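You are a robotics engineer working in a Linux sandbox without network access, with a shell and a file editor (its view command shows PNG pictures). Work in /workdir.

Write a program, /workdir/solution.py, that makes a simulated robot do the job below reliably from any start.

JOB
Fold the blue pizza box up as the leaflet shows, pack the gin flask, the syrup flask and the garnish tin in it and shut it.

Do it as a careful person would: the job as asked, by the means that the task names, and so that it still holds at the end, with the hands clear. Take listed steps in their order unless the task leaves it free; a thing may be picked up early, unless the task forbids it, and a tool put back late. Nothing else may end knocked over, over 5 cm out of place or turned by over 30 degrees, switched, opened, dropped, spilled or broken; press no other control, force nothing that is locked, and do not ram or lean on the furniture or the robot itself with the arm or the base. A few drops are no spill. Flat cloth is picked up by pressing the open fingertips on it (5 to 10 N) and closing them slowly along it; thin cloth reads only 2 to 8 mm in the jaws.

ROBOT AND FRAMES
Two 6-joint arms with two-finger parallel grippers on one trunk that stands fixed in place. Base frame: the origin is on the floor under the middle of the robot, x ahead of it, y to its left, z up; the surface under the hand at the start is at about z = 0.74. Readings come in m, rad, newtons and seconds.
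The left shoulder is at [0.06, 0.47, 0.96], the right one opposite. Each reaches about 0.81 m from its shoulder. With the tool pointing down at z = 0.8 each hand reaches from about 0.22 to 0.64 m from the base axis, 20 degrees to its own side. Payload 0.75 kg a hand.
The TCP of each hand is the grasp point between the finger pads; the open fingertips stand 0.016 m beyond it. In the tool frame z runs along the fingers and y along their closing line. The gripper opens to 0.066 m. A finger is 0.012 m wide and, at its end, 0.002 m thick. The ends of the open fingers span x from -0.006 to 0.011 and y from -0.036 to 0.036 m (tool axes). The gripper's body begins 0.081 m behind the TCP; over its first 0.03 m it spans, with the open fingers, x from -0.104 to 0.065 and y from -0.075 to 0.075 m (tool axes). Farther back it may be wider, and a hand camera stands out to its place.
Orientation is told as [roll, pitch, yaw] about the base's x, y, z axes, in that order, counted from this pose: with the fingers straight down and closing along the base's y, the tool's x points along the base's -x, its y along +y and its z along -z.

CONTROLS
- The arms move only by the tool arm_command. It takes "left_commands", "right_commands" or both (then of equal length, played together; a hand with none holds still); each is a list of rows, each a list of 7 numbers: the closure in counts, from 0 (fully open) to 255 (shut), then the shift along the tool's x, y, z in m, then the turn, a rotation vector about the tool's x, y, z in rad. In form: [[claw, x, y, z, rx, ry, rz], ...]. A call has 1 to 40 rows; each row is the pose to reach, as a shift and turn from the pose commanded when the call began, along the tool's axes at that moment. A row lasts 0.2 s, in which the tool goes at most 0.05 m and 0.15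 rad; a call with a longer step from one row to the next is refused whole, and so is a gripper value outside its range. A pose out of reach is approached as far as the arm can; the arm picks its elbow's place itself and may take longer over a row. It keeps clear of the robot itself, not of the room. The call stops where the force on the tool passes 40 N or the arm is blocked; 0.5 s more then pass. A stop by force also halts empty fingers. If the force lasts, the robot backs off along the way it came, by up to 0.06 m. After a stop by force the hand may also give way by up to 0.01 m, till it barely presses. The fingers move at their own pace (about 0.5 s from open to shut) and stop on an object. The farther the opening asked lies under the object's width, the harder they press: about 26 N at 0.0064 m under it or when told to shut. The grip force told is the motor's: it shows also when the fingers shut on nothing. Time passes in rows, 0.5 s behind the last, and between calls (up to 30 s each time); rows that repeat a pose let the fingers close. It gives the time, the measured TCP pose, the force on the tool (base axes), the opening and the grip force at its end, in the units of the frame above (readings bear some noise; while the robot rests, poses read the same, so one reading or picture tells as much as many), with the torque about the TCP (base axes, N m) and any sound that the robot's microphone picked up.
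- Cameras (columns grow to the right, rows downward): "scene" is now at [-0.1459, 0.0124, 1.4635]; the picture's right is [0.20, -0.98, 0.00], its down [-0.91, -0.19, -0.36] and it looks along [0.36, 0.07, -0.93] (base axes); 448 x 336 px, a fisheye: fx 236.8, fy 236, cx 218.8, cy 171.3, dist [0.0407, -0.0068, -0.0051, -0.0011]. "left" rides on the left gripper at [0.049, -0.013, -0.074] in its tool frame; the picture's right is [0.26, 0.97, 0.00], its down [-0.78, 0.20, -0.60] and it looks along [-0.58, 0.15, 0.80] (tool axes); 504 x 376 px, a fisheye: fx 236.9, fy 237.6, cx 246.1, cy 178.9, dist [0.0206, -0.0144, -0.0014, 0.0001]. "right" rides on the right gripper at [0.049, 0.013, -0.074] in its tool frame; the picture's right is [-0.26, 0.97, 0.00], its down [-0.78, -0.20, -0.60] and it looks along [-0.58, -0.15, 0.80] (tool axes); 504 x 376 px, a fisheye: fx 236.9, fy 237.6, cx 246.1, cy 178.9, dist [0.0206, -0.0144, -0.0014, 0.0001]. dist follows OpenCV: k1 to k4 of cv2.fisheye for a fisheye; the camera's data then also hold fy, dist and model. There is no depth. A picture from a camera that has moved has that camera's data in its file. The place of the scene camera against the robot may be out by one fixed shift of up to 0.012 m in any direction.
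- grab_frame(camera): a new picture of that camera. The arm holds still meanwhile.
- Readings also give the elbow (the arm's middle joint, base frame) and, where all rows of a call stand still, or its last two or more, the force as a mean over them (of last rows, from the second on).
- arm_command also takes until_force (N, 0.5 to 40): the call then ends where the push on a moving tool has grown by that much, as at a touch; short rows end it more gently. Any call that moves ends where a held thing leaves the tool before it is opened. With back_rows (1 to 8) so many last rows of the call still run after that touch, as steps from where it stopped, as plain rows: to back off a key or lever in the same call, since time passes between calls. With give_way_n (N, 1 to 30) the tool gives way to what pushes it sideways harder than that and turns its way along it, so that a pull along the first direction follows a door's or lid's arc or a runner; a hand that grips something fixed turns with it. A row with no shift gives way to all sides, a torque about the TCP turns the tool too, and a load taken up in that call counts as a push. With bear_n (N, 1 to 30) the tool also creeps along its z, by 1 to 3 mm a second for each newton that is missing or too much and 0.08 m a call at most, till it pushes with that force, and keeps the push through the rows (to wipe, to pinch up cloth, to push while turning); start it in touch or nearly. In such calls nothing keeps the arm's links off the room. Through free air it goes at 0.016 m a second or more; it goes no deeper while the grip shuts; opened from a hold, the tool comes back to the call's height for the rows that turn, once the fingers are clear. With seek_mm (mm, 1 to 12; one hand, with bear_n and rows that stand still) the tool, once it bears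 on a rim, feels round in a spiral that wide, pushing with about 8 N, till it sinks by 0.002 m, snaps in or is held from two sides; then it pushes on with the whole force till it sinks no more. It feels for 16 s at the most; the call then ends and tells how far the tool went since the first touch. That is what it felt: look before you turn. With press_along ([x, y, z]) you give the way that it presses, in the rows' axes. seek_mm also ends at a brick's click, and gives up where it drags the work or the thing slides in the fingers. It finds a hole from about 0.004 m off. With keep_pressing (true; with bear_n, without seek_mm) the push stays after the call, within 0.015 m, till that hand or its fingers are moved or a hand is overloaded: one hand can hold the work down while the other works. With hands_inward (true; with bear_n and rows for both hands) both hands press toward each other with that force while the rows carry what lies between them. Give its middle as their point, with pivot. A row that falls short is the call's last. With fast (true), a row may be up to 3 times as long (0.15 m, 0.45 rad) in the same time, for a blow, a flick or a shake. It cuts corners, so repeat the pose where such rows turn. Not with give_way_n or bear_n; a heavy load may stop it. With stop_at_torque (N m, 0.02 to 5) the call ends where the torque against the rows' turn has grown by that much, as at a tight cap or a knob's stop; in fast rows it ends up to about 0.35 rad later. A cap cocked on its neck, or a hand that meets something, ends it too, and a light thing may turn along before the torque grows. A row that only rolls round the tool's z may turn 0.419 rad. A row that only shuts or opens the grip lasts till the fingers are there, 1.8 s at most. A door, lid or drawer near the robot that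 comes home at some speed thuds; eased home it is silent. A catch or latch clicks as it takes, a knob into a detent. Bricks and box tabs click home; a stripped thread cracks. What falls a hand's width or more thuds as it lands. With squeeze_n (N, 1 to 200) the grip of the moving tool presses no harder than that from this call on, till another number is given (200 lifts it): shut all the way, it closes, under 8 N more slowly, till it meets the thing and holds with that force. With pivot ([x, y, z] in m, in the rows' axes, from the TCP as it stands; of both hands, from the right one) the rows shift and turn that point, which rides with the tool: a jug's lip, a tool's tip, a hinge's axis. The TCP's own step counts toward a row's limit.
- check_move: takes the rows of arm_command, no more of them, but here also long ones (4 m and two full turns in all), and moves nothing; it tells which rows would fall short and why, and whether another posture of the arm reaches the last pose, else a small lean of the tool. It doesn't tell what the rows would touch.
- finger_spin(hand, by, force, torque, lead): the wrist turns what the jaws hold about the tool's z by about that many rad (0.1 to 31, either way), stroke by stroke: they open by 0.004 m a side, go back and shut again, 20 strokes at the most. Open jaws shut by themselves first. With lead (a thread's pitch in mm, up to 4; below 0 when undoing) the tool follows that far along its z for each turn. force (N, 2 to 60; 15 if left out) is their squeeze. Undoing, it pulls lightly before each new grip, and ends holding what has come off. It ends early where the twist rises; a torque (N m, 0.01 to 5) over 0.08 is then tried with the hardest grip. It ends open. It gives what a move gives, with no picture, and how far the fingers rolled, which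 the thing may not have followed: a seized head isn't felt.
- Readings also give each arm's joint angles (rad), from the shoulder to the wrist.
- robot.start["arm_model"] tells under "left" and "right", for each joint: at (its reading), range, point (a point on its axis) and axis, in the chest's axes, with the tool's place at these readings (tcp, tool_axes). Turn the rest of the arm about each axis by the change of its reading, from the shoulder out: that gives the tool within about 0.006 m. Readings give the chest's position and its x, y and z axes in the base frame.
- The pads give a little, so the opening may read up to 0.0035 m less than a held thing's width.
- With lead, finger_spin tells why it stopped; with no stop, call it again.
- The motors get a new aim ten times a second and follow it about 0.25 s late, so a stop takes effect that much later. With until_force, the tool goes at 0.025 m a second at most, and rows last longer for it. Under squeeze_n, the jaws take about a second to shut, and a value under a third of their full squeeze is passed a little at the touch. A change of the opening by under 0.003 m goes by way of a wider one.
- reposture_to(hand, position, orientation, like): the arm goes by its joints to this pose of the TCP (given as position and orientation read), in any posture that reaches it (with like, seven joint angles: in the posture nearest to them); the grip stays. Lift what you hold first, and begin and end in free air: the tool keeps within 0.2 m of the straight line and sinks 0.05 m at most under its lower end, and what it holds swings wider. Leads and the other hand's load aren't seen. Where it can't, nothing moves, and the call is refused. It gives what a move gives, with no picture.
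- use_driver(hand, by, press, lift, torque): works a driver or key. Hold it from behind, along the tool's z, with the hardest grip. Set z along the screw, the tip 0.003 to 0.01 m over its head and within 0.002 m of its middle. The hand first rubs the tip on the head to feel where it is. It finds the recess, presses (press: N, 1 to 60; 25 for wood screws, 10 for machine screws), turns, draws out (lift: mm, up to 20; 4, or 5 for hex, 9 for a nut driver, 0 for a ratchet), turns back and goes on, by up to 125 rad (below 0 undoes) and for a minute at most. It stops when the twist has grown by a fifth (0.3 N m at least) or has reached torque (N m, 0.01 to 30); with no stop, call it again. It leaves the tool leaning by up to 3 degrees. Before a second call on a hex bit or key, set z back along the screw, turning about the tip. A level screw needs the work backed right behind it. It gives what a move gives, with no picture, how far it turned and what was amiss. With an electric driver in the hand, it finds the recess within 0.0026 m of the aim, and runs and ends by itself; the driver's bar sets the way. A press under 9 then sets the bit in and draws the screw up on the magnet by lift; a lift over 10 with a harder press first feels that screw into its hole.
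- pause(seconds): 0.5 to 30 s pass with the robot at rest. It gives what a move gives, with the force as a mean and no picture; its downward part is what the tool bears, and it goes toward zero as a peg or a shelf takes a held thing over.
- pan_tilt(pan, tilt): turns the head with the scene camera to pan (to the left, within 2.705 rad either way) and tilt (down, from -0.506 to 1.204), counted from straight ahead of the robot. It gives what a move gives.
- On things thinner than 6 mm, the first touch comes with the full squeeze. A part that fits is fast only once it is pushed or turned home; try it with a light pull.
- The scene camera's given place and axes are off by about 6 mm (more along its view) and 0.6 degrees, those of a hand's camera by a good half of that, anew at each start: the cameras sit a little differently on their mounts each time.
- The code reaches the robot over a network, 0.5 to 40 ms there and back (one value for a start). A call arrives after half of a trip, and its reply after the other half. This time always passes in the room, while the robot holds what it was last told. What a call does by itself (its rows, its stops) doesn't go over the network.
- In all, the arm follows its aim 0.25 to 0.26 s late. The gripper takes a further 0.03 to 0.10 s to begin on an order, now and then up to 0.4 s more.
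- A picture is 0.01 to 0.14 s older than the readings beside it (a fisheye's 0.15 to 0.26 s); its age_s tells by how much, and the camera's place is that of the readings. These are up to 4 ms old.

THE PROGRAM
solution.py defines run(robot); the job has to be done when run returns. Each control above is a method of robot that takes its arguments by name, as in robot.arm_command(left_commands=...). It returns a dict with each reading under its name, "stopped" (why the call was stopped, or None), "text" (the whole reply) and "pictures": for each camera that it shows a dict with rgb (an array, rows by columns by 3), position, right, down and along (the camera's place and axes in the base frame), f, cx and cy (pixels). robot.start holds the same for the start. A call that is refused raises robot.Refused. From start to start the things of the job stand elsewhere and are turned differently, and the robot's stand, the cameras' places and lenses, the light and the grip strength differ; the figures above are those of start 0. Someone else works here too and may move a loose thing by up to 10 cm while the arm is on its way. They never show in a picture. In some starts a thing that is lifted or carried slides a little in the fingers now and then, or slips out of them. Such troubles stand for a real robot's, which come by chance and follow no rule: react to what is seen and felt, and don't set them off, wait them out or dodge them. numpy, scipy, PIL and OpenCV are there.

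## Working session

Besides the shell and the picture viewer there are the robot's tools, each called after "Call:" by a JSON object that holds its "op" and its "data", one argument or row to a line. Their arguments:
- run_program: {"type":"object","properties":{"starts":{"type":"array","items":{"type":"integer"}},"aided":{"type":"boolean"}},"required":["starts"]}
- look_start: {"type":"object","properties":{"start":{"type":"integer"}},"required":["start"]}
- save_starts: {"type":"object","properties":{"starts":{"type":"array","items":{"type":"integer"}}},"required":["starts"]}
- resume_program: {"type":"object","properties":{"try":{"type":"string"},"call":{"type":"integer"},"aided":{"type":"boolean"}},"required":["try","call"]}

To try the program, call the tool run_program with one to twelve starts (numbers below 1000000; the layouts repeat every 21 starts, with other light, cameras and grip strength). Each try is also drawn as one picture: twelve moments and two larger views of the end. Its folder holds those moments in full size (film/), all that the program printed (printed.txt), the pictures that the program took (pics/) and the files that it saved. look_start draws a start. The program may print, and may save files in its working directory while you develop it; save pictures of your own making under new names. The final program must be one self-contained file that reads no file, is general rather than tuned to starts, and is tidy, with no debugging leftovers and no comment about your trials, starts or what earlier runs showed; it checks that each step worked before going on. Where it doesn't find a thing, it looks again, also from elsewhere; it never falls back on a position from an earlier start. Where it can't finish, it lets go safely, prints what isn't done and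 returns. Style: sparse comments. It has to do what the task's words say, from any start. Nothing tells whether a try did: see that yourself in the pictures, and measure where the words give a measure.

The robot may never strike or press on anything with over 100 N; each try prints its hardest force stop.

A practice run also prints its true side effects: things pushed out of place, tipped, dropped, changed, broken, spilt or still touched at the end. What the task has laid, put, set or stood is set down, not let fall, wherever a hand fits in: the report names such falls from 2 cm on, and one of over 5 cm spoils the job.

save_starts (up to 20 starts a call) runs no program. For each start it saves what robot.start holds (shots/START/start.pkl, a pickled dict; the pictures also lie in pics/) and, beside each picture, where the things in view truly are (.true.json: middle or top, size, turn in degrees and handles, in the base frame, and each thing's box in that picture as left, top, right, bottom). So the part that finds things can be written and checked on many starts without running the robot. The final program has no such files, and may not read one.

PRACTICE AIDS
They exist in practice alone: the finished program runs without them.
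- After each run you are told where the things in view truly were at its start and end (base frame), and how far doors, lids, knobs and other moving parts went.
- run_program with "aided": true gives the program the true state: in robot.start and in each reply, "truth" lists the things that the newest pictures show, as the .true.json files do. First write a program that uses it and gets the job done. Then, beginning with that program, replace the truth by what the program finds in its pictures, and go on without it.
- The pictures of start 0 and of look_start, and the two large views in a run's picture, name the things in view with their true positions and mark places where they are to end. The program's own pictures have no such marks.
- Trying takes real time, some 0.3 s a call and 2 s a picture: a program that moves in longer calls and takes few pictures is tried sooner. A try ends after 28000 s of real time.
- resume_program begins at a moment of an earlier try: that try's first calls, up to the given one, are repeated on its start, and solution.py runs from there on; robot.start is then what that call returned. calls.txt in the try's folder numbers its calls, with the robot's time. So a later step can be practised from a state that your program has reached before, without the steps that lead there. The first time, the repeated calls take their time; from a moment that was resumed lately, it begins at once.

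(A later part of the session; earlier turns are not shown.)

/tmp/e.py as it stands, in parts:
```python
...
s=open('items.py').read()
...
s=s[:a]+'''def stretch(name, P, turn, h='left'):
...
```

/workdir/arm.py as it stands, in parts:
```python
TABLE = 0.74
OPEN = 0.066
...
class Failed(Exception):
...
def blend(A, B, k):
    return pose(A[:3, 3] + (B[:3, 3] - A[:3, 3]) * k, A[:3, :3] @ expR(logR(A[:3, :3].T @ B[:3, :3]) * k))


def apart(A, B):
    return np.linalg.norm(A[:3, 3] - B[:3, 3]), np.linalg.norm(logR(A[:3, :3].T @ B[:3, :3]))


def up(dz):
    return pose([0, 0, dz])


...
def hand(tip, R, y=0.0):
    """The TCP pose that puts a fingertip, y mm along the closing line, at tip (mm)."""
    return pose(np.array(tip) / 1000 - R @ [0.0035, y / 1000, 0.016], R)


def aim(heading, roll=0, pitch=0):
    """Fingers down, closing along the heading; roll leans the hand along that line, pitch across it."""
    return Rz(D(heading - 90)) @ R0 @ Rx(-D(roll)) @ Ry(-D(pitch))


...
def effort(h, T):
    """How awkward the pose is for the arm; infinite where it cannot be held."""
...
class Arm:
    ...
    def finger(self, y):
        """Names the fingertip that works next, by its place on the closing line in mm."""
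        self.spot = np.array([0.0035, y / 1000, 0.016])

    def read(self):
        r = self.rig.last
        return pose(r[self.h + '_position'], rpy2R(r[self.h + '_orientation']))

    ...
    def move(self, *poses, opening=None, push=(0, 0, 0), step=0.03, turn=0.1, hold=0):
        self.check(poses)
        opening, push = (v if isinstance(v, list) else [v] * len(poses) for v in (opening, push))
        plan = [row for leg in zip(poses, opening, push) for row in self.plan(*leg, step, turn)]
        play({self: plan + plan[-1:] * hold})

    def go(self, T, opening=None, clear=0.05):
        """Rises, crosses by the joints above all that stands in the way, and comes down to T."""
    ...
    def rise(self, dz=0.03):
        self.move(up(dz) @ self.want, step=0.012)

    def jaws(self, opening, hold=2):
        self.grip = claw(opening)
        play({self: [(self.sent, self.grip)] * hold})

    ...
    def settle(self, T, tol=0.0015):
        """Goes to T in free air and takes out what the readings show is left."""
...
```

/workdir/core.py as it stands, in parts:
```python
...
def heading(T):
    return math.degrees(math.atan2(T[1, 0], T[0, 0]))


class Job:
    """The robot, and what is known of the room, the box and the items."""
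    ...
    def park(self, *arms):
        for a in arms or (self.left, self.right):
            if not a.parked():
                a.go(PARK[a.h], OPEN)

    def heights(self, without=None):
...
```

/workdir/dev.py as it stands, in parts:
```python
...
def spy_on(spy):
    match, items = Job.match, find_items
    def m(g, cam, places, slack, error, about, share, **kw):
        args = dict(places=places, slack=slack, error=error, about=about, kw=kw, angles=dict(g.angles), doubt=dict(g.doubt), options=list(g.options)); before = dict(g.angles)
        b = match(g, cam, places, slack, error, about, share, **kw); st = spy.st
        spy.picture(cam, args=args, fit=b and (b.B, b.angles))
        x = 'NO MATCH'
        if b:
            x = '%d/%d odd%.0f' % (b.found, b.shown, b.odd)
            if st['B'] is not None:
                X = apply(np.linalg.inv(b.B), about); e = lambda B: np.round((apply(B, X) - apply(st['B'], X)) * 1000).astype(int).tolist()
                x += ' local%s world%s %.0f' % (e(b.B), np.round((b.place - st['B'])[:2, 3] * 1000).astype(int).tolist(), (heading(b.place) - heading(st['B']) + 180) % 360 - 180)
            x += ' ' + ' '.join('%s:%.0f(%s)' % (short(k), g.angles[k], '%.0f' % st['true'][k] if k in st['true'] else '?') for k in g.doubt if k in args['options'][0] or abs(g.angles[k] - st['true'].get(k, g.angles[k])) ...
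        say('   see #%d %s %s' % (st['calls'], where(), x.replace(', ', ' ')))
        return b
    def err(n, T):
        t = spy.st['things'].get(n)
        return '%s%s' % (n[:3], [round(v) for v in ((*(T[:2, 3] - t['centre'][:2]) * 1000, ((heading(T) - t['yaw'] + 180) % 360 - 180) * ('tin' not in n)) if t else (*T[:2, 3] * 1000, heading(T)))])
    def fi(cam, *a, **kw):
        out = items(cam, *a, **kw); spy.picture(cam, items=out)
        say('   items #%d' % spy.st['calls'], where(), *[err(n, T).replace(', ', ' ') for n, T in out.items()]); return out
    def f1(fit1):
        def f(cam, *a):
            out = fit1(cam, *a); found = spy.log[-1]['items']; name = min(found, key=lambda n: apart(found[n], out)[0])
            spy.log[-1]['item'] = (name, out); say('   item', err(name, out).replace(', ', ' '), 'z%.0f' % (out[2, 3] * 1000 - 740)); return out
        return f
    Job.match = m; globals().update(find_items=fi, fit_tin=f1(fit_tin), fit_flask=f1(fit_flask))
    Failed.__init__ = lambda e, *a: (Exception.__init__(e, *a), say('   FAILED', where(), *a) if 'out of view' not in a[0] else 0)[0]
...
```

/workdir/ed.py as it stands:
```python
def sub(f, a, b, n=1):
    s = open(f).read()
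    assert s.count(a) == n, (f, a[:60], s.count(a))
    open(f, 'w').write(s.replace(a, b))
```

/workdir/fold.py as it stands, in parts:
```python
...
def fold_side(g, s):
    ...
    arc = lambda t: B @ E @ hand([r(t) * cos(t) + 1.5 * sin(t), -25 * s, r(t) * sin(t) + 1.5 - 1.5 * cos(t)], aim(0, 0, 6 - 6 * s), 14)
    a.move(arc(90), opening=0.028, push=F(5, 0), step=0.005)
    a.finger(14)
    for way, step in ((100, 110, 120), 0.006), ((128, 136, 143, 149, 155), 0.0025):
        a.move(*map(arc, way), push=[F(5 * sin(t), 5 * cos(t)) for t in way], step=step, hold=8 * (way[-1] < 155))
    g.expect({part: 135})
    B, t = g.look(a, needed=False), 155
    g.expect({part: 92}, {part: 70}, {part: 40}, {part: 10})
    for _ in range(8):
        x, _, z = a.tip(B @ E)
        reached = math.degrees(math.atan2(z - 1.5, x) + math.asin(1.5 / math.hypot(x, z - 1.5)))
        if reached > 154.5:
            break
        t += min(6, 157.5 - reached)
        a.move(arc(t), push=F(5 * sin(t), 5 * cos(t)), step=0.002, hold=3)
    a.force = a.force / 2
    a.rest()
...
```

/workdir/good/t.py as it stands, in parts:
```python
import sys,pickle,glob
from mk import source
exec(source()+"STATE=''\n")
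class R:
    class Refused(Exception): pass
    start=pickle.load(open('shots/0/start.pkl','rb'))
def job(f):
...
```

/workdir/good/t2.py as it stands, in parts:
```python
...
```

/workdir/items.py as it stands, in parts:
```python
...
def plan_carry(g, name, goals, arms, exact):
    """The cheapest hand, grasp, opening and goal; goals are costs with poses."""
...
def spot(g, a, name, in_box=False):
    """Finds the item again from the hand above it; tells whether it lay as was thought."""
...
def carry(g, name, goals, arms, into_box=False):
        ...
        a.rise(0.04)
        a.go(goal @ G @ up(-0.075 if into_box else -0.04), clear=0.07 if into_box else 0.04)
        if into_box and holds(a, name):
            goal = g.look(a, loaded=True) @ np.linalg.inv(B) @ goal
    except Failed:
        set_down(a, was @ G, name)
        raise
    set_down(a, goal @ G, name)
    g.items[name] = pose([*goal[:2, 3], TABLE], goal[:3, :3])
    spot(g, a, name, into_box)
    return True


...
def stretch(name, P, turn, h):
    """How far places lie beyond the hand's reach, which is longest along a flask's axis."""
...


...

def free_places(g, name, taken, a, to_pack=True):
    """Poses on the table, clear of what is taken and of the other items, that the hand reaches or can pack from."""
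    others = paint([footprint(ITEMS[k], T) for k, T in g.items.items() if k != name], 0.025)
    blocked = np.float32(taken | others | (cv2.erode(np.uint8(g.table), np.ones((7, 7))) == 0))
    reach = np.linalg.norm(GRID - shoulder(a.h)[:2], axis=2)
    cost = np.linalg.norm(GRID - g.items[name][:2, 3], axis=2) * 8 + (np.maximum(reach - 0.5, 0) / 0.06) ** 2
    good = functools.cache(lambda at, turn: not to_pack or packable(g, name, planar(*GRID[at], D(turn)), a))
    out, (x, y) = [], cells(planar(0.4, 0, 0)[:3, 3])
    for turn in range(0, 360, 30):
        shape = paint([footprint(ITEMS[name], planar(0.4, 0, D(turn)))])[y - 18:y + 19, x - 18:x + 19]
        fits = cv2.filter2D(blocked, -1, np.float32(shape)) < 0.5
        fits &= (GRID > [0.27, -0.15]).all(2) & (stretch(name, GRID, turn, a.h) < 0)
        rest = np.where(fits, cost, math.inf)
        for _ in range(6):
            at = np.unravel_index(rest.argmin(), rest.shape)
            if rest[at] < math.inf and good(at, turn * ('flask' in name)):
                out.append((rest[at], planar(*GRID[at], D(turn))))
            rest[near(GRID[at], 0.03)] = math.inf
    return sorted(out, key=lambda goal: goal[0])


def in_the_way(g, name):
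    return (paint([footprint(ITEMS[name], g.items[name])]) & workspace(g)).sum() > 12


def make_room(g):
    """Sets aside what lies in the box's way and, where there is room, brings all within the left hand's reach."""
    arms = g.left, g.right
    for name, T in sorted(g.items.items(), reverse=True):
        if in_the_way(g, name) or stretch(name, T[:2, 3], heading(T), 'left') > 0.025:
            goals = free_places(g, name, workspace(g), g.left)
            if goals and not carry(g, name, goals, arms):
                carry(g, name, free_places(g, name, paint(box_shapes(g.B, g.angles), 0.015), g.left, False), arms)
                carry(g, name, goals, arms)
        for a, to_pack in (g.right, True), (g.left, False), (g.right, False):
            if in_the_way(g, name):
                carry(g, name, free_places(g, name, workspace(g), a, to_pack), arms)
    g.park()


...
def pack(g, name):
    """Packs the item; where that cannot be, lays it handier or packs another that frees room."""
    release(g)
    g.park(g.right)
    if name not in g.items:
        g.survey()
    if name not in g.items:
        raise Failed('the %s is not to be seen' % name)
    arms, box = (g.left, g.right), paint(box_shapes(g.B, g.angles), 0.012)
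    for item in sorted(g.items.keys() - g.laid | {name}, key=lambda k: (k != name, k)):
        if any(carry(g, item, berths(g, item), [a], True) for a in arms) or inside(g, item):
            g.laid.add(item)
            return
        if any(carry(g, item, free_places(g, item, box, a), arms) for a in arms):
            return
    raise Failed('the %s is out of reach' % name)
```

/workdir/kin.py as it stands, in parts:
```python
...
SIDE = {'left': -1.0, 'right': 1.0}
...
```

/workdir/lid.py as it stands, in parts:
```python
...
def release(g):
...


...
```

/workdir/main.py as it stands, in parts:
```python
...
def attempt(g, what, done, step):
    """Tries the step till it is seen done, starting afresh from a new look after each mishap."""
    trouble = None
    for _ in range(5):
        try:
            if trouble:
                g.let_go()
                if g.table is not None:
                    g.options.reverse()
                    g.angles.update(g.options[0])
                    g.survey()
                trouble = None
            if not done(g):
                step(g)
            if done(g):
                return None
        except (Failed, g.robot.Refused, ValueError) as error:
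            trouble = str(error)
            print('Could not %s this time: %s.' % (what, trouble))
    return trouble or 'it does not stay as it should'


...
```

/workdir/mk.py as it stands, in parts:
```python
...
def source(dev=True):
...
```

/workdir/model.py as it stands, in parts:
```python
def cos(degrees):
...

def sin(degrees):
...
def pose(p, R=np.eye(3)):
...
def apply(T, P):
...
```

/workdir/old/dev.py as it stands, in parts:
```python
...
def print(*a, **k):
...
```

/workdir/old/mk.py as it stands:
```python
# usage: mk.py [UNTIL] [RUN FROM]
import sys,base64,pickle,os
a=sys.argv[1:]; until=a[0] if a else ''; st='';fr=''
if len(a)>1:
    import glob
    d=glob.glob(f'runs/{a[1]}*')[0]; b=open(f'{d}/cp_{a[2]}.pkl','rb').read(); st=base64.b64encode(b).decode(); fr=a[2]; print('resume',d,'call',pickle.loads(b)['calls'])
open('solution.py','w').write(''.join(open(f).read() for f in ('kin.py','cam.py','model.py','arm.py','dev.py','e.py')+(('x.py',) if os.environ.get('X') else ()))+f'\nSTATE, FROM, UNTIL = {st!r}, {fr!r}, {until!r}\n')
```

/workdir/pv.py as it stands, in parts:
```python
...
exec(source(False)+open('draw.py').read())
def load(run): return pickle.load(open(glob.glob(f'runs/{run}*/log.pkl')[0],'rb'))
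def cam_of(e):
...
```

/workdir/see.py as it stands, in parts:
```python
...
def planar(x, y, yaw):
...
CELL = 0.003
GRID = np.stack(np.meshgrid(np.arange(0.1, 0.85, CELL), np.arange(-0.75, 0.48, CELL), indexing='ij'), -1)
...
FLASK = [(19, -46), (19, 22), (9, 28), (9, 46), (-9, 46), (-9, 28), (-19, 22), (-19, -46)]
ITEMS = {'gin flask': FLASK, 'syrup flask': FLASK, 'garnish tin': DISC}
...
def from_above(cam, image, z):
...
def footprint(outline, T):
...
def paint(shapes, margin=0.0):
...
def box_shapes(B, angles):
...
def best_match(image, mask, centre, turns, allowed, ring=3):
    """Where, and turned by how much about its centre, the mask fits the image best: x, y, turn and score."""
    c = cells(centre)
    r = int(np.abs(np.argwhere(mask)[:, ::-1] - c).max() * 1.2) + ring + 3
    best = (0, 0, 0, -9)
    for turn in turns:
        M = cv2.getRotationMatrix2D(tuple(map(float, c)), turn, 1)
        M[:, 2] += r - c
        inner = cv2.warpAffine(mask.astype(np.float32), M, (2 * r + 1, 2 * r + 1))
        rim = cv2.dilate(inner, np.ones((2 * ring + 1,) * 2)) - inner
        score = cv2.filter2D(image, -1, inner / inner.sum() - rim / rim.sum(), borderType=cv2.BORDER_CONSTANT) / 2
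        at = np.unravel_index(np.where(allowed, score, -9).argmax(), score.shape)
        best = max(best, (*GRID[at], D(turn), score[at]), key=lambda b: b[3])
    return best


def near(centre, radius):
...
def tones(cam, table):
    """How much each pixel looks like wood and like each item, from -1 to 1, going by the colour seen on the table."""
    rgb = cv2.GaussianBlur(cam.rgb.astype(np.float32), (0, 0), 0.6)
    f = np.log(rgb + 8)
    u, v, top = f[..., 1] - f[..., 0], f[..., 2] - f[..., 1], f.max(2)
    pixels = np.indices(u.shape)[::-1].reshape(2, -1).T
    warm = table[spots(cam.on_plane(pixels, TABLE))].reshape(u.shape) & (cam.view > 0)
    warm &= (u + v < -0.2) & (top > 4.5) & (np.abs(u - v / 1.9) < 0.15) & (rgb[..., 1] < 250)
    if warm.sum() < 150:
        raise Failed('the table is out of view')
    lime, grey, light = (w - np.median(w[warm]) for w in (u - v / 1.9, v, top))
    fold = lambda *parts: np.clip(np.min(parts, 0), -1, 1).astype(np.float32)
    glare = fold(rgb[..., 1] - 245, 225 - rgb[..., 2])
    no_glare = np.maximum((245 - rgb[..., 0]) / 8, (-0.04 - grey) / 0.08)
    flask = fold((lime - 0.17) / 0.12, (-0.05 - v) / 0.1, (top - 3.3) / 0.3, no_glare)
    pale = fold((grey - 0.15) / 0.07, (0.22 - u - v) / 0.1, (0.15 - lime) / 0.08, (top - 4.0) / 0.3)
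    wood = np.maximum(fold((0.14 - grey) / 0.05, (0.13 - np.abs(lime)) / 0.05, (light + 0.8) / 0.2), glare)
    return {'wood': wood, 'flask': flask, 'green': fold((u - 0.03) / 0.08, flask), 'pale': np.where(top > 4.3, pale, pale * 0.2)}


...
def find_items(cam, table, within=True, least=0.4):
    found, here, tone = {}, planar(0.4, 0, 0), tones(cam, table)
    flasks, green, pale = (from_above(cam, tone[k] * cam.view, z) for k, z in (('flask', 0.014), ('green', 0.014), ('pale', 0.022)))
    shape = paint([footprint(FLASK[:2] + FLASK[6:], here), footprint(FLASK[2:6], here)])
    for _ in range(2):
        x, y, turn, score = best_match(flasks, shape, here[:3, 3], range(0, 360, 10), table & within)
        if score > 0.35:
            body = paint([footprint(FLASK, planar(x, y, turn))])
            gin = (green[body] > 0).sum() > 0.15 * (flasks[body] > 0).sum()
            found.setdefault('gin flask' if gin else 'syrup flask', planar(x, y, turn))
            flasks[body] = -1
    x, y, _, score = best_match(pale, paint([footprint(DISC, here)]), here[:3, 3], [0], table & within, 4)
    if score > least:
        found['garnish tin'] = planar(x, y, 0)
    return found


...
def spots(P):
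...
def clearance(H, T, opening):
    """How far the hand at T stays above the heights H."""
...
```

View /workdir/v/b.png

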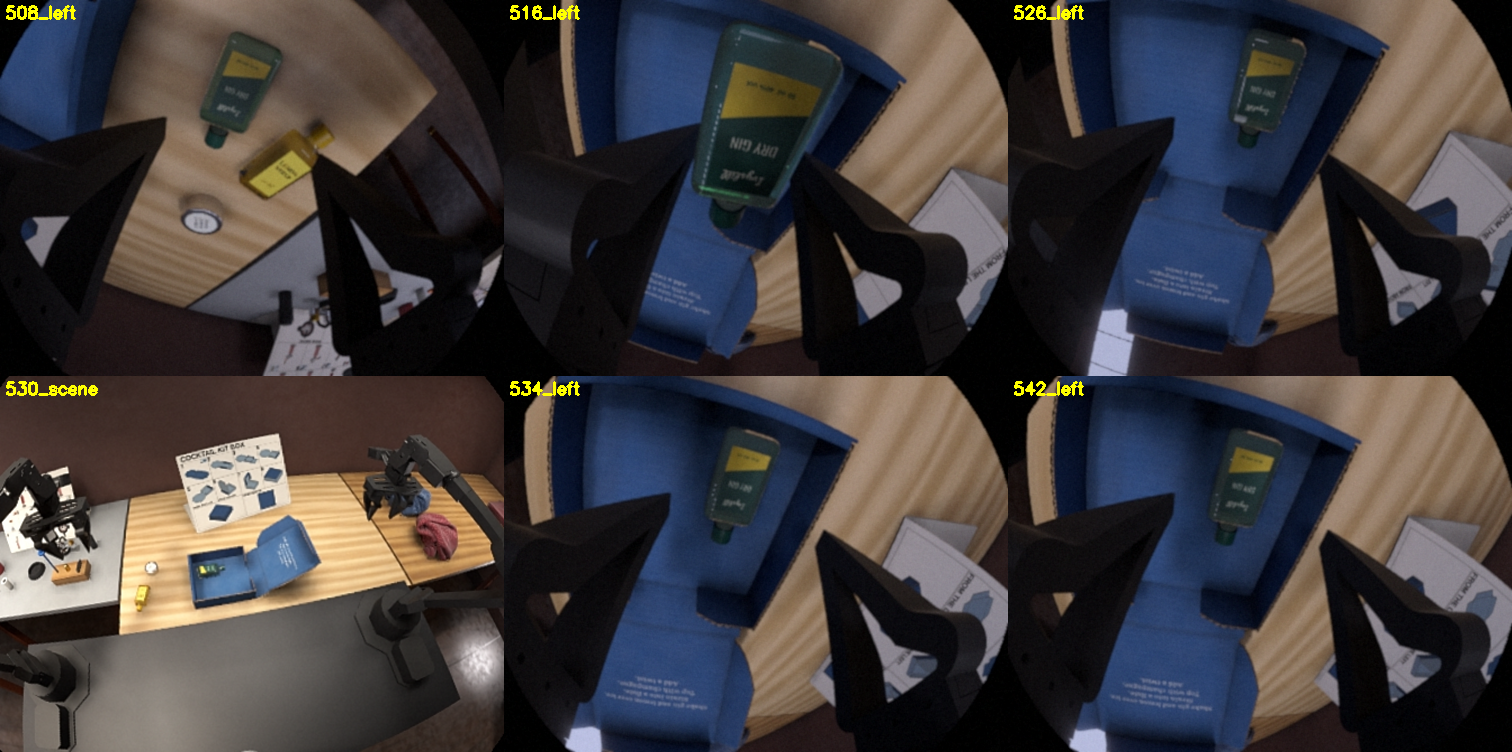

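View /workdir/v/a.png

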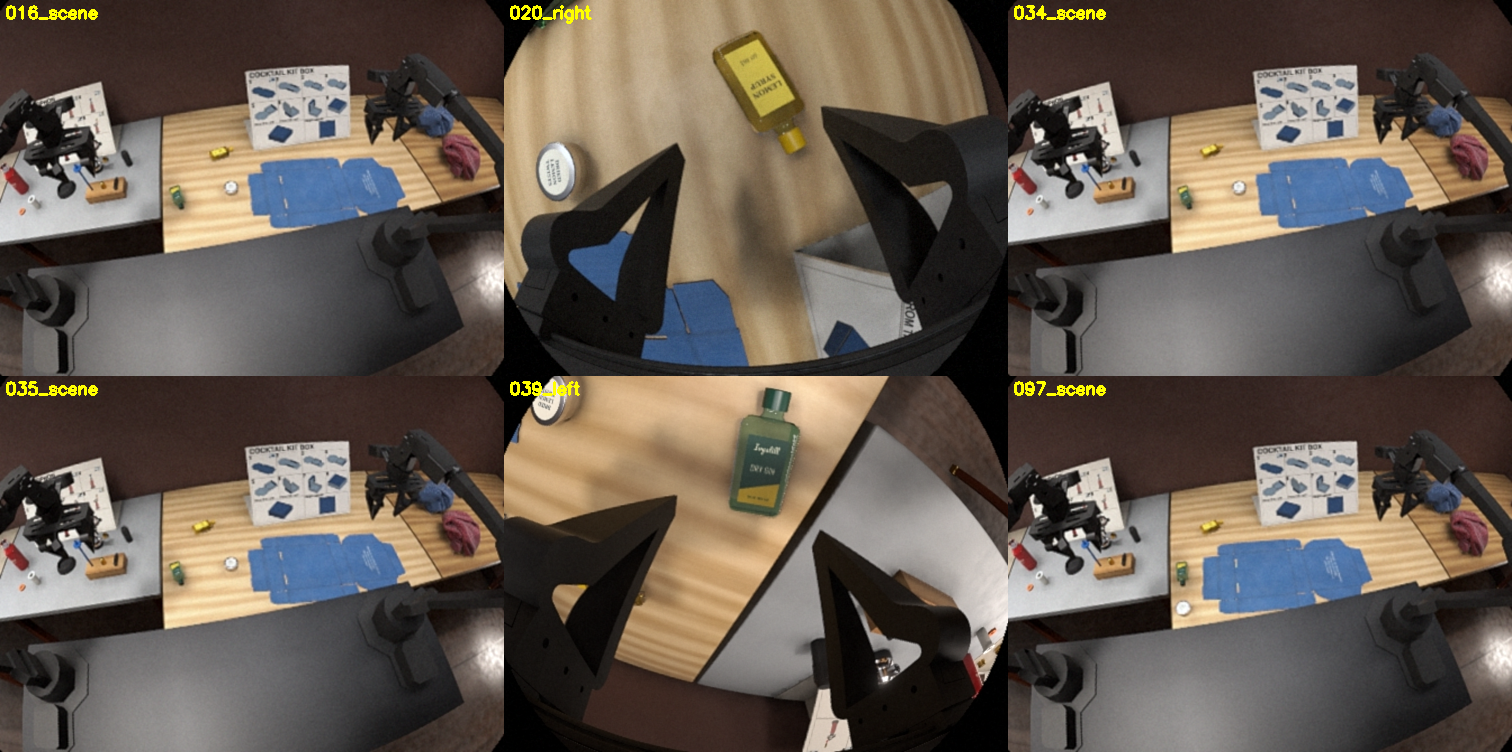

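```bash
cd /workdir && cat t.py; cat mk.py; cat ed.py; python3 - <<'E'
import cv2,numpy as np
for p,pts in (('runs/089_start1015/pics/534_left.png',dict(body=(240,125),label=(235,115),top=(250,62),cap=(217,160),yellow=(245,82),card=(150,130),shade=(290,110),wood=(420,80),paper=(440,170),lid=(150,280))),):
    im=cv2.GaussianBlur(cv2.imread(p)[...,::-1].astype(np.float32),(0,0),1.5)
    for k,(x,y) in pts.items():
        f=np.log(im[y,x]+8); u,v=f[1]-f[0],f[2]-f[1]; print(k,im[y,x].round(),'u %.2f v %.2f lime %.2f top %.2f'%(u,v,u-v/1.9,f.max()))
E
```

```text
from t2 import *
import collections
TB={n:top&(lf.cumsum(0)==0) for n,c,T,top,lf in tables()}
def scores(c,table):
    S=[]; bm=best_match
    def spy(*a,**k):
        r=bm(*a,**k); S.append(r); return r
    find_items.__globals__['best_match']=spy
    try: return find_items(c,table),S
    finally: find_items.__globals__['best_match']=bm
for h in sys.argv[1:]:
  cnt=collections.Counter(); ok=collections.defaultdict(list)
  for n,c,T in itertools.chain(parked() if h=='scene' else [],shots(h)):
    if n not in TB: continue
    try: F,S=scores(c,TB[n])
    except Failed: print(h,n,'no table'); continue
    x={k:(1000*np.linalg.norm(F[k][:2,3]-T[k]['centre'][:2]) if k in F else -1) for k in ITEMS if k in T}
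    bad=[k[:3]+':%.0f'%v+('' if 'box' not in T[k] else str(T[k]['box'])) for k,v in x.items() if not 0<=v<45]+['false '+k for k in F if k not in T and n[0]=='s']; cnt['n']+=len(x); cnt['bad']+=len(bad)
    if bad: print(h,n,*bad,np.round([s[3] for s in S],2))
    else:
        if len(x)==3: ok['flask'].append(S[1][3]); ok['tin'].append(S[2][3])
  print(h,cnt,{k:np.percentile(v,[0,5,25,50]).round(2) for k,v in ok.items()})
# usage: mk.py final | mk.py UNTIL TRIES [RUN STEP]
import sys,base64,pickle,glob,zlib
FILES=('kin.py','cam.py','model.py','arm.py','see.py','core.py','fold.py','lid.py','items.py','main.py')
def source(dev=True):
    src='';spans=[]
    for f in FILES:
        n=src.count('\n'); src+=open(f).read()
        if f in FILES[5:9]: spans.append((f,n,src.count('\n')))
    return src+(open('dev.py').read()+f'\nSPANS = {spans!r}\n' if dev else '')
if __name__=='__main__':
    a=sys.argv[1:]; st=''
    if a[0]=='final': open('solution.py','w').write(source(False)); sys.exit()
    if len(a)>2:
        d=glob.glob(f'runs/{a[2]}*')[0]; b=open(f'{d}/cp_{a[3]}.pkl','rb').read(); st=base64.b64encode(zlib.compress(b)).decode(); print('resume',d,'call',pickle.loads(b)['spy']['calls'])
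    open('solution.py','w').write(source()+f'STATE, UNTIL, TRIES = {st!r}, {int(a[0])}, {int(a[1])}\n')
def sub(f, a, b, n=1):
    s = open(f).read()
    assert s.count(a) == n, (f, a[:60], s.count(a))
    open(f, 'w').write(s.replace(a, b))
body [35. 50. 51.] u 0.30 v 0.01 lime 0.29 top 4.07
label [32. 47. 47.] u 0.32 v 0.00 lime 0.31 top 4.00
top [40. 49. 52.] u 0.17 v 0.05 lime 0.14 top 4.09
cap [22. 40. 40.] u 0.46 v 0.01 lime 0.45 top 3.88
yellow [114.  99.  40.] u -0.13 v -0.79 lime 0.28 top 4.80
card [15. 14. 17.] u -0.04 v 0.12 lime -0.10 top 3.23
shade [32. 44. 71.] u 0.27 v 0.41 lime 0.06 top 4.36
wood [146. 121.  95.] u -0.18 v -0.22 lime -0.06 top 5.04
paper [144. 138. 147.] u -0.04 v 0.06 lime -0.08 top 5.04
lid [ 46.  70. 116.] u 0.37 v 0.46 lime 0.13 top 4.82
```

```bash
cd /workdir && cat > t5.py <<'E'
# hand pictures of logged runs: how well the flasks are found, also under an added colour cast
import sys,glob,pickle,collections
from pv import *
import pv
src=source(False)
old="(-0.05 - v) / 0.1"
variants={'now':src}
if old in src: variants.update({k:src.replace(old,k) for k in sys.argv[1:]})
data=[]
for d in sorted(glob.glob('runs/08[0-7]*')+glob.glob('runs/07[5-9]*')):
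    try: L=pickle.load(open(d+'/log.pkl','rb')); tb=pickle.load(open(sorted(glob.glob(d+'/cp_*.pkl'))[-1],'rb'))['table']
    except Exception: continue
    for e in L:
        if 'item' in e and 'flask' in e['item'][0] and e['item'][0] in e['things'] and e['trueB'] is not None:
            n,T=e['item']; inb=np.abs(apply(np.linalg.inv(e['trueB']),T[:3,3])[:2]).max()<0.08
            data.append((d[5:],e,n,T,inb,tb))
data=[x for x in data if x[4]][-50:]+[x for x in data if not x[4]][-30:]
print(len(data),sum(x[4] for x in data))
def job(a):
    k,cast=a; ns={}; exec(variants[k],ns); bm=ns['best_match']; S=[]
    ns['best_match']=lambda *a,**k:(S.append(bm(*a,**k)),S[-1])[1]
    out=collections.defaultdict(list)
    for d,e,n,T,inb,tb in data:
        c=cam_of(e); c.rgb=np.uint8(np.clip(c.rgb*np.exp(cast),0,255)); S.clear()
        try: F=ns['find_items'](c,tb,near(T[:3,3],0.14))
        except ns['Failed']: F={}
        ok=n in F and apart(F[n],T)[0]<0.012 and apart(F[n],T)[1]<0.3
        sc=max([s[3] for s in S[:2] if np.hypot(s[0]-T[0,3],s[1]-T[1,3])<0.015],default=0)
        err=apart(ns['fit_flask'](c,tb,F[n]),T)[0]*1000 if ok else np.nan
        out[n[:3],bool(inb)].append((ok,sc,err))
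    return '%-28s %s '%(k,cast)+' | '.join('%s%s miss %d sc %.2f/%.2f e%.1f'%(n,'B'*b,len(v)-sum(x[0] for x in v),*np.percentile([x[1] for x in v],[5,50]),np.nanmax([x[2] for x in v]+[0])) for (n,b),v in sorted(out.items()))
import multiprocessing as mp
cv2.setNumThreads(1)
with mp.Pool() as p:
    for r in p.imap(job,[(k,c) for k in variants for c in ((0,0,0),(-.12,0,.12),(.12,0,-.12),(0,.07,0),(0,-.07,0))]): print(r,flush=True)
E
nproc; time python3 t5.py "(0.38 - grey) / 0.1" "(0.45 - grey) / 0.1"
```

```text
2
80 50
now                          (0, 0, 0) gin miss 0 sc 0.65/0.73 e0.0 | ginB miss 0 sc 0.56/0.66 e6.6 | syr miss 0 sc 0.66/0.78 e0.0 | syrB miss 0 sc 0.71/0.78 e0.7
now                          (-0.12, 0, 0.12) gin miss 2 sc 0.54/0.60 e0.4 | ginB miss 7 sc 0.06/0.40 e16.3 | syr miss 0 sc 0.65/0.80 e0.4 | syrB miss 14 sc 0.72/0.79 e0.6
now                          (0.12, 0, -0.12) gin miss 3 sc 0.65/0.76 e0.1 | ginB miss 1 sc 0.60/0.72 e7.0 | syr miss 0 sc 0.66/0.78 e0.3 | syrB miss 0 sc 0.70/0.75 e15.6
now                          (0, 0.07, 0) gin miss 0 sc 0.63/0.73 e0.1 | ginB miss 0 sc 0.59/0.72 e8.5 | syr miss 0 sc 0.66/0.78 e0.2 | syrB miss 3 sc 0.71/0.77 e0.4
now                          (0, -0.07, 0) gin miss 2 sc 0.55/0.62 e0.3 | ginB miss 1 sc 0.38/0.47 e16.1 | syr miss 0 sc 0.52/0.77 e5.9 | syrB miss 0 sc 0.70/0.77 e1.8
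(0.38 - grey) / 0.1          (0, 0, 0) gin miss 0 sc 0.65/0.74 e0.1 | ginB miss 0 sc 0.62/0.72 e7.6 | syr miss 0 sc 0.66/0.78 e0.0 | syrB miss 0 sc 0.70/0.77 e15.6
(0.38 - grey) / 0.1          (-0.12, 0, 0.12) gin miss 0 sc 0.65/0.74 e0.1 | ginB miss 0 sc 0.63/0.73 e8.2 | syr miss 0 sc 0.65/0.80 e0.4 | syrB miss 14 sc 0.71/0.78 e0.2
(0.38 - grey) / 0.1          (0.12, 0, -0.12) gin miss 3 sc 0.65/0.76 e0.1 | ginB miss 2 sc 0.61/0.72 e7.5 | syr miss 0 sc 0.66/0.78 e0.3 | syrB miss 0 sc 0.70/0.75 e0.9
(0.38 - grey) / 0.1          (0, 0.07, 0) gin miss 0 sc 0.63/0.73 e0.1 | ginB miss 0 sc 0.60/0.71 e8.5 | syr miss 0 sc 0.66/0.78 e0.2 | syrB miss 3 sc 0.70/0.77 e0.5
(0.38 - grey) / 0.1          (0, -0.07, 0) gin miss 2 sc 0.59/0.70 e0.3 | ginB miss 1 sc 0.51/0.71 e7.8 | syr miss 0 sc 0.52/0.77 e5.9 | syrB miss 0 sc 0.70/0.76 e15.6
(0.45 - grey) / 0.1          (0, 0, 0) gin miss 0 sc 0.65/0.74 e0.1 | ginB miss 0 sc 0.60/0.70 e6.4 | syr miss 0 sc 0.66/0.78 e0.0 | syrB miss 0 sc 0.70/0.76 e0.9
(0.45 - grey) / 0.1          (-0.12, 0, 0.12) gin miss 0 sc 0.65/0.74 e0.1 | ginB miss 0 sc 0.60/0.72 e6.8 | syr miss 0 sc 0.65/0.80 e0.4 | syrB miss 14 sc 0.71/0.77 e0.4
(0.45 - grey) / 0.1          (0.12, 0, -0.12) gin miss 3 sc 0.65/0.76 e0.1 | ginB miss 1 sc 0.58/0.71 e6.3 | syr miss 0 sc 0.66/0.78 e0.3 | syrB miss 0 sc 0.68/0.73 e8.3
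(0.45 - grey) / 0.1          (0, 0.07, 0) gin miss 0 sc 0.63/0.73 e0.1 | ginB miss 0 sc 0.58/0.70 e6.9 | syr miss 0 sc 0.66/0.78 e0.2 | syrB miss 3 sc 0.70/0.76 e15.7
(0.45 - grey) / 0.1          (0, -0.07, 0) gin miss 2 sc 0.59/0.70 e0.3 | ginB miss 1 sc 0.50/0.70 e6.3 | syr miss 0 sc 0.52/0.77 e5.9 | syrB miss 0 sc 0.68/0.75 e15.6
real	8m1.625s
user	14m32.547s
sys	0m8.822s
```

```bash
cd /workdir && cat t2.py | head -40; cat > t6.py <<'E'
import sys,glob,pickle,collections
from pv import *
out=collections.defaultdict(list); rng=np.random.default_rng(0)
for d in sorted(glob.glob('runs/08[0-7]*')+glob.glob('runs/07[5-9]*')):
    try: L=pickle.load(open(d+'/log.pkl','rb')); tb=pickle.load(open(sorted(glob.glob(d+'/cp_*.pkl'))[-1],'rb'))['table']
    except Exception: continue
    L=[e for e in L if 'items' in e and e['trueB'] is not None]; sc=[e for e in L if e['cam']['c'][0]<230]
    for e in sc[:1]+[e for e in L if e['cam']['c'][0]>230][-4:]:
        c=cam_of(e); rgb=c.rgb
        for cast in ((0,0,0),(-.12,.05,.12),(.12,-.05,-.12)):
            c.rgb=np.uint8(np.clip(rgb*np.exp(cast),0,255))
            f=np.log(cv2.GaussianBlur(c.rgb.astype(np.float32),(0,0),.6)+8); u,v=f[...,1]-f[...,0],f[...,2]-f[...,1]
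            try: t=tones(c,tb)
            except Failed: continue
            w=from_above(c,t['wood']*c.view,0)>0.3; w&=tb
            U,V,F=(from_above(c,x,0.014) for x in (u,v,t['flask']*c.view)); u0,v0=np.median(U[w]),np.median(V[w])
            for n,T in e['items'].items():
                tr=e['things'].get(n)
                if 'flask' in n and tr and np.linalg.norm(T[:2,3]-tr['centre'][:2])<.025:
                    b=paint([footprint(FLASK,T)])&(F>0); inb=np.abs(apply(np.linalg.inv(e['trueB']),T[:3,3])[:2]).max()<0.08
                    if b.sum()>20: out['scene' if c.c[0]<230 else 'hand',bool(inb),n[:3]].append((np.median(U[b])-u0,np.median(V[b])-v0,np.median((U+V)[b])-u0-v0,np.mean((U+V)[b]-u0-v0>0.1)))
np.set_printoptions(precision=2)
for k,v in sorted(out.items()): print(k,len(v),*np.percentile(v,[0,3,97,100],axis=0).T)
E
time python3 t6.py
```

```text
from tset import *
EDGE=[.282,.384,.234,.381,.276,.18,.231,.324,.177,.279,.336,.177,.339,.282,.279,.171,.225,.228,.177,.324,.12]
def blank(T):
    t=T['blue pizza box']; return box_shapes(planar(*t['centre'][:2],D(t['yaw']-180)),{})
def tables():
  for n,c,T in itertools.chain(parked(),shots()):
    if 'blue pizza box' not in T: print(n,'no box'); continue
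    try: top,lf=table_top(c,blank(T))
    except Failed: print(n,'fail'); continue
    yield n,c,T,top,lf
if __name__=='__main__':
  ims=[]
  for n,c,T,top,lf in tables():
    e=GRID[top][:,1].max()-EDGE[int(n[1:])%21]; x0=GRID[top][:,0].min()
    L=T.get('leaflet'); msg=''
    if L:
        P=apply(np.linalg.inv(planar(*L['centre'][:2],D(L['yaw']+90))),np.c_[GRID[lf>0],np.zeros(int(lf.sum()))])
        msg='leaf n%d x%.3f y%.2f %.2f'%(len(P),P[:,0].min(),P[:,1].min(),P[:,1].max()) if len(P) else 'NOLEAF'
    if n[0]=='r' or abs(e)>.015 or not L or not len(P) or not -.125<P[:,0].min()<-.07: print(n,'edge%+.3f near%.2f'%(e,x0),msg)
    if n in sys.argv[1:]:
        im=from_above(c,c.rgb,0)[...,::-1].copy()
        for m,col in (top,(0,255,0)),(lf,(0,0,255)): cv2.drawContours(im,cv2.findContours(np.uint8(m),1,2)[0],-1,col,1)
        im=np.ascontiguousarray(im[::-1,::-1]); cv2.putText(im,n,(5,20),0,0.6,(0,0,255),2); ims.append(im)
  if ims:
    while len(ims)%3: ims.append(0*ims[0])
    cv2.imwrite('v/a.png',np.vstack([np.hstack(ims[i:i+3]) for i in range(0,len(ims),3)]))
('hand', False, 'gin') 140 [0.01 0.19 0.38 0.46] [-0.39 -0.07  0.12  0.53] [-0.4   0.1   0.49  1.01] [0.17 0.46 0.88 0.99]
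('hand', False, 'syr') 193 [-0.09 -0.04  0.12  0.24] [-0.73 -0.68 -0.37 -0.09] [-0.79 -0.69 -0.22  0.01] [0.   0.   0.   0.33]
('hand', True, 'gin') 163 [0.12 0.24 0.51 0.65] [-0.44  0.06  0.23  0.71] [-0.32  0.32  0.76  1.37] [0.3  0.6  0.89 0.96]
('hand', True, 'syr') 84 [-0.1  -0.04  0.07  0.1 ] [-0.67 -0.63 -0.42 -0.41] [-0.68 -0.61 -0.36 -0.35] [0.   0.   0.04 0.05]
('scene', False, 'gin') 120 [0.02 0.15 0.29 0.3 ] [-0.35 -0.18  0.04  0.06] [-0.34 -0.04  0.31  0.34] [0.12 0.38 0.72 0.74]
('scene', False, 'syr') 120 [-0.07 -0.01  0.14  0.2 ] [-0.73 -0.57 -0.27 -0.21] [-0.79 -0.55 -0.14 -0.03] [0.   0.   0.   0.18]
real	0m44.366s
user	1m23.994s
sys	0m2.286s
```

```bash
cd /workdir && python3 - <<'E'
from ed import sub
sub('see.py',"lime, grey, light = (w - np.median(w[warm]) for w in (u - v / 1.9, v, top))","lime, grey, cool, light = (w - np.median(w[warm]) for w in (u - v / 1.9, v, u + v, top))")
sub('see.py',"(-0.05 - v) / 0.1","(0.42 - grey) / 0.1")
sub('see.py',"fold((u - 0.03) / 0.08, flask)","fold((cool - 0.1) / 0.1, flask)")
sub('see.py',"> 0.15 * (flasks[body] > 0).sum()","> 0.18 * (flasks[body] > 0).sum()")
sub('items.py',"""    g.items[name] = pose([*goal[:2, 3], TABLE], goal[:3, :3])
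    spot(""","""    g.items[name] = pose([*goal[:2, 3], TABLE], goal[:3, :3])
    if into_box:
        g.laid.add(name)
    spot(""")
sub('items.py',"def free_places(g, name, taken, a, to_pack=True):","def free_places(g, name, taken, a, to_pack=True, turns=range(0, 360, 30)):")
sub('items.py',"""    for turn in range(0, 360, 30):
        shape""","""    for turn in turns:
        shape""")
sub('items.py',"""def in_the_way(g, name):""",'''def plan_coax(g, name):
    """The cheapest hand, touch on the item's top and free place in a straight line from it."""
    T, H, outline = g.items[name], g.heights(name), ITEMS[name]
    barred, box = (H > 0) & ~paint([footprint(outline, T)], 0.006), paint(box_shapes(g.B, g.angles), 0.035)
    goals = [(c + 2 * (a is g.right), goal) for a in (g.left, g.right) for c, goal in free_places(g, name, box, a, False, [heading(T)])
             if apart(T, goal)[0] > 0.02 and not barred[paint([np.vstack([footprint(outline, P) for P in (T, goal)])])].any()]
    H, places = cv2.dilate(H, np.ones((3, 3))), [(0, 0, 24)] if 'tin' in name else [(0, y, 21) for y in (-11, -28, 6)]

    def cost(a, P):
        total = effort(a.h, P) + effort(a.h, P @ up(-0.08))
        return total if total < math.inf and min(clearance(H, P, 0), clearance(H, P @ up(-0.08), OPEN)) > 0 else math.inf

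    touches = [(cost(a, T @ G) + (pitch / 30) ** 2 + 2 * (place != places[0]), a, G)
               for place, turn, pitch in itertools.product(places, range(0, 360, 15), range(-40, 61, 10))
               for G in [hand(place, aim(turn, 0, pitch))] for a in (g.left, g.right)]
    ways = [(c + more + cost(a, goal @ G) + cost(a, blend(T, goal, 0.5) @ G), (a, G, goal))
            for c, a, G in sorted(touches, key=lambda t: t[0])[:40] for more, goal in goals]
    return min([(math.inf, None), *ways], key=lambda way: way[0])[1]


def coax(g, name):
    """Draws an item that cannot be grasped to a free place under the pressed fingertips; tells whether there was a way."""
    for _ in range(3):
        way = plan_coax(g, name)
        if way is None:
            return False
        a, G, goal = way
        g.park(*{g.left, g.right} - {a})
        a.finger(0)
        a.go(g.items[name] @ G @ up(-0.08), OPEN)
        if spot(g, a, name):
            break
    T = g.items[name] @ G
    end = pose([*(goal @ G)[:2, 3], T[2, 3]], T[:3, :3])
    ahead = (end - T)[:3, 3] / apart(T, end)[0]
    a.jaws(0.008)
    a.settle(T @ up(-0.025), 0.003)
    a.move(T, up(-0.004) @ T, push=[(0, 0, 0), (0, 0, -10)], step=0.004)
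    a.move(up(-0.006) @ end, push=5 * ahead - [0, 0, 10], step=0.005)
    g.items[name] = goal
    a.rise(0.025)
    a.move(goal @ G @ up(-0.08), opening=OPEN)
    spot(g, a, name)
    return True


def in_the_way(g, name):''')
sub('items.py',"""    for name, T in sorted(g.items.items(), reverse=True):
""","""    for name, T in sorted(g.items.items(), reverse=True):
        if in_the_way(g, name) and not plan_carry(g, name, [(0, T)], arms, False):
            coax(g, name)
""")
sub('items.py','''"""Packs the item; where that cannot be, lays it handier or packs another that frees room."""
    release(g)
''','''"""Packs the item; where that cannot be, lays it handier, packs another that frees room, or draws it nearer."""
    release(g)
    g.laid.discard(name)
''')
sub('items.py',"""    raise Failed('the %s is out of reach' % name)""","""    if not coax(g, name):
        raise Failed('the %s is out of reach' % name)""")
sub('main.py',"for _ in range(5):","for _ in range(8):")
E
cat > t7.py <<'E'
# coverage: can an item lying anywhere be grasped, or else drawn to where it can?
import sys,pickle,glob,time
from mk import source
exec(source(False))
class R: start=pickle.load(open('shots/0/start.pkl','rb'))
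rng=np.random.default_rng(int(sys.argv[1])); n=0; res={}
runs=sorted(glob.glob('runs/087*'))
while n<int(sys.argv[2]):
    d=runs[rng.integers(len(runs))]; st=pickle.load(open(d+'/cp_14.pkl','rb')); g=Job(R)
    for k in('B','table','room','angles'): setattr(g,k,st[k])
    name=list(ITEMS)[rng.integers(3)]; T=planar(rng.uniform(.21,.68),rng.uniform(-.15,.36),rng.uniform(0,6.28)); g.items={name:T}
    m=paint([footprint(ITEMS[name],T)])
    if not g.table[spots(T[None,:3,3])][0] or (g.heights(name)[m]>0).any() or np.hypot(*T[:2,3])>.68: continue
    n+=1; arms=g.left,g.right; t0=time.time()
    if plan_carry(g,name,[(0,T)],arms,False): k='grasp'
    else:
        t0=time.time(); w=plan_coax(g,name); k='none'
        if w:
            g.items[name]=w[2]; k='coax' if plan_carry(g,name,[(0,w[2])],arms,False) else 'coax-bad'
        print(d[-7:],name[:3],np.round(T[:2,3],3),round(heading(T)),k,*(w and (w[0].h,np.round(w[2][:2,3],3),'lean',round(math.degrees(math.acos(-w[1][2,2])))) or ()),'%.1fs'%(time.time()-t0),flush=True)
    res[k]=res.get(k,0)+1
print(res)
E
(timeout 280 python3 t7.py 1 150 > v/o1.txt 2>&1 &) ; timeout 280 python3 t7.py 2 150; cat v/o1.txt
```

```text
start36 gar [ 0.662 -0.12 ] 75 none 0.2s
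start38 syr [0.648 0.03 ] -128 coax left [0.484 0.132] lean 50 0.3s
start21 gin [ 0.636 -0.029] 62 none 0.2s
start33 gar [0.655 0.005] 178 none 0.1s
start33 syr [0.488 0.034] -175 coax left [0.454 0.153] lean 20 0.4s
start38 syr [ 0.674 -0.   ] 71 none 0.2s
start21 gar [0.652 0.013] 56 none 0.2s
start33 gin [0.654 0.151] -20 coax left [0.499 0.201] lean 30 0.4s
start39 syr [ 0.618 -0.034] 91 none 0.2s
start39 syr [0.553 0.026] 148 coax left [0.505 0.12 ] lean 30 0.3s
start39 gin [0.644 0.082] 67 coax left [0.481 0.108] lean 40 0.3s
start33 gin [0.633 0.154] 158 coax left [0.526 0.249] lean 30 0.4s
start38 gin [0.657 0.14 ] 150 coax left [0.511 0.171] lean 40 0.4s
{'grasp': 137, 'none': 6, 'coax': 7}
start38 gin [0.581 0.005] 163 coax left [0.454 0.144] lean 40 0.4s
start36 gin [0.666 0.113] 42 coax left [0.484 0.132] lean 40 0.3s
start38 gin [ 0.587 -0.052] 29 coax right [0.424 0.144] lean 40 0.3s
start21 syr [0.626 0.011] 8 none 0.2s
start33 syr [0.674 0.057] 108 none 0.2s
start33 syr [ 0.228 -0.098] -171 none 0.3s
start39 gin [ 0.668 -0.015] -39 none 0.2s
start39 syr [0.218 0.074] 17 none 0.3s
start38 syr [0.624 0.02 ] 167 none 0.2s
start21 gin [0.648 0.166] 160 coax left [0.538 0.213] lean 30 0.4s
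start22 gin [ 0.495 -0.021] -160 coax left [0.481 0.129] lean 30 0.3s
start36 syr [ 0.634 -0.142] 109 coax right [ 0.532 -0.12 ] lean 40 0.3s
start39 syr [0.652 0.139] -36 coax left [0.499 0.126] lean 30 0.3s
{'grasp': 137, 'coax': 7, 'none': 6}
```

```bash
cd /workdir && python3 - <<'E'
s=open('items.py').read()
a=s.index('def plan_coax'); b=s.index('def coax(')
s=s[:a]+'''def plan_coax(g, name):
    """The hand, the touch on the item's top and the straight pull that leave it handiest."""
    T, H, outline = g.items[name], g.heights(name), ITEMS[name]
    barred = (H > 0) & ~paint([footprint(outline, T)], 0.006)
    gap = cv2.distanceTransform(np.uint8(g.table & (H < 0.01) | (GRID[..., 1] > 0.1) & (H < 0.01)), cv2.DIST_L2, 5) * CELL
    H, places = cv2.dilate(H, np.ones((3, 3))), [(0, 0, 24)] if 'tin' in name else [(0, y, 21) for y in (-11, -28, 6)]

    def awkward(P):
        far = min(stretch(name, P[:2, 3], heading(T), h) + 0.015 * (h == 'right') for h in SIDE)
        tight = 0.035 - gap[spots(footprint(outline, P))].min()
        return 200 * sum(max(0, d) for d in (far, tight, 0.29 - P[0, 3])) + 15 * apart(T, P)[0]

    def cost(a, P):
        total = effort(a.h, P) + effort(a.h, P @ up(-0.08))
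        return total if total < math.inf and min(clearance(H, P, 0), clearance(H, P @ up(-0.08), OPEN)) > 0 else math.inf

    goals = [pose([d * cos(t), d * sin(t), 0]) @ T for d in (0.03, 0.06, 0.09, 0.13) for t in range(0, 360, 15)]
    goals = [P for P in goals if awkward(P) < awkward(T) and g.table[spots(footprint(outline, P))].all()
             and not barred[paint([np.vstack([footprint(outline, T), footprint(outline, P)])])].any()]
    touches = [(cost(a, T @ G) + (pitch / 30) ** 2 + 2 * (place != places[0]), a, G)
               for place, turn, pitch in itertools.product(places, range(0, 360, 15), range(-40, 61, 10))
               for G in [hand(place, aim(turn, 0, pitch))] for a in (g.left, g.right)]
    ways = [(c + awkward(P) + cost(a, P @ G) + cost(a, blend(T, P, 0.5) @ G), (a, G, P))
            for c, a, G in sorted(touches, key=lambda t: t[0])[:30] for P in sorted(goals, key=awkward)[:12]]
    return min([(math.inf, None), *ways], key=lambda way: way[0])[1]


'''+s[b:]
s=s.replace("gap = cv2.distanceTransform(np.uint8(g.table & (H < 0.01) | (GRID[..., 1] > 0.1) & (H < 0.01)), cv2.DIST_L2, 5) * CELL","gap = cv2.distanceTransform(np.uint8(H < 0.01), cv2.DIST_L2, 5) * CELL")
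s=s.replace("def free_places(g, name, taken, a, to_pack=True, turns=range(0, 360, 30)):","def free_places(g, name, taken, a, to_pack=True):").replace("for turn in turns:\n        shape","for turn in range(0, 360, 30):\n        shape")
open('items.py','w').write(s)
s=open('t7.py').read()
a=s.index("        t0=time.time(); w=plan"); b=s.index("    res[k]")
s=s[:a]+'''        k='none'; msg=''; t0=time.time()
        for _ in range(3):
            w=plan_coax(g,name)
            if not w: break
            g.items[name]=w[2]; msg+=' %s %s lean %.0f'%(w[0].h,np.round(w[2][:2,3],3),math.degrees(math.acos(-w[1][2,2])))
            if plan_carry(g,name,[(0,w[2])],arms,False): k='coax'; break
        print(d[-7:],name[:3],np.round(T[:2,3],3),round(heading(T)),k,msg,'%.1fs'%(time.time()-t0),flush=True)
'''+s[b:]
open('t7.py','w').write(s)
E
(timeout 280 python3 t7.py 1 150 > v/o1.txt 2>&1 &) ; timeout 280 python3 t7.py 2 150; sleep 5; cat v/o1.txt
```

```text
start36 gar [ 0.662 -0.12 ] 75 coax  right [ 0.61 -0.09] lean 60 0.3s
start38 syr [0.648 0.03 ] -128 coax  left [0.59  0.046] lean 50 0.4s
start21 gin [ 0.636 -0.029] 62 none  0.4s
start33 gar [0.655 0.005] 178 none  0.3s
start33 syr [0.488 0.034] -175 coax  left [0.51  0.055] lean 20 0.5s
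start38 syr [ 0.674 -0.   ] 71 none  0.4s
start21 gar [0.652 0.013] 56 none  0.3s
start33 gin [0.654 0.151] -20 coax  left [0.524 0.151] lean 30 0.5s
start39 syr [ 0.618 -0.034] 91 none  0.3s
start39 syr [0.553 0.026] 148 coax  left [ 0.51  -0.016] lean 30 0.5s
start39 gin [0.644 0.082] 67 coax  left [0.616 0.074] lean 40 0.4s
start33 gin [0.633 0.154] 158 coax  left [0.555 0.199] lean 30 0.5s
start38 gin [0.657 0.14 ] 150 coax  left [0.527 0.14 ] lean 40 0.5s
{'grasp': 137, 'coax': 8, 'none': 5}
start38 gin [0.581 0.005] 163 coax  left [ 0.529 -0.025] lean 40 0.4s
start36 gin [0.666 0.113] 42 coax  left [0.636 0.113] lean 40 0.3s
start38 gin [ 0.587 -0.052] 29 coax  right [ 0.545 -0.01 ] lean 40 0.5s
start21 syr [0.626 0.011] 8 none  0.4s
start33 syr [0.674 0.057] 108 none  0.3s
start33 syr [ 0.228 -0.098] -171 none  right [ 0.235 -0.127] lean 0 0.8s
start39 gin [ 0.668 -0.015] -39 none  0.3s
start39 syr [0.218 0.074] 17 none  0.2s
start38 syr [0.624 0.02 ] 167 none  0.5s
start21 gin [0.648 0.166] 160 coax  left [0.57  0.211] lean 30 0.5s
start22 gin [ 0.495 -0.021] -160 coax  right [ 0.524 -0.014] lean 30 0.4s
start36 syr [ 0.634 -0.142] 109 coax  right [ 0.612 -0.121] lean 40 0.4s
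start39 syr [0.652 0.139] -36 coax  left [0.526 0.105] lean 30 0.4s
{'grasp': 137, 'coax': 7, 'none': 6}
```

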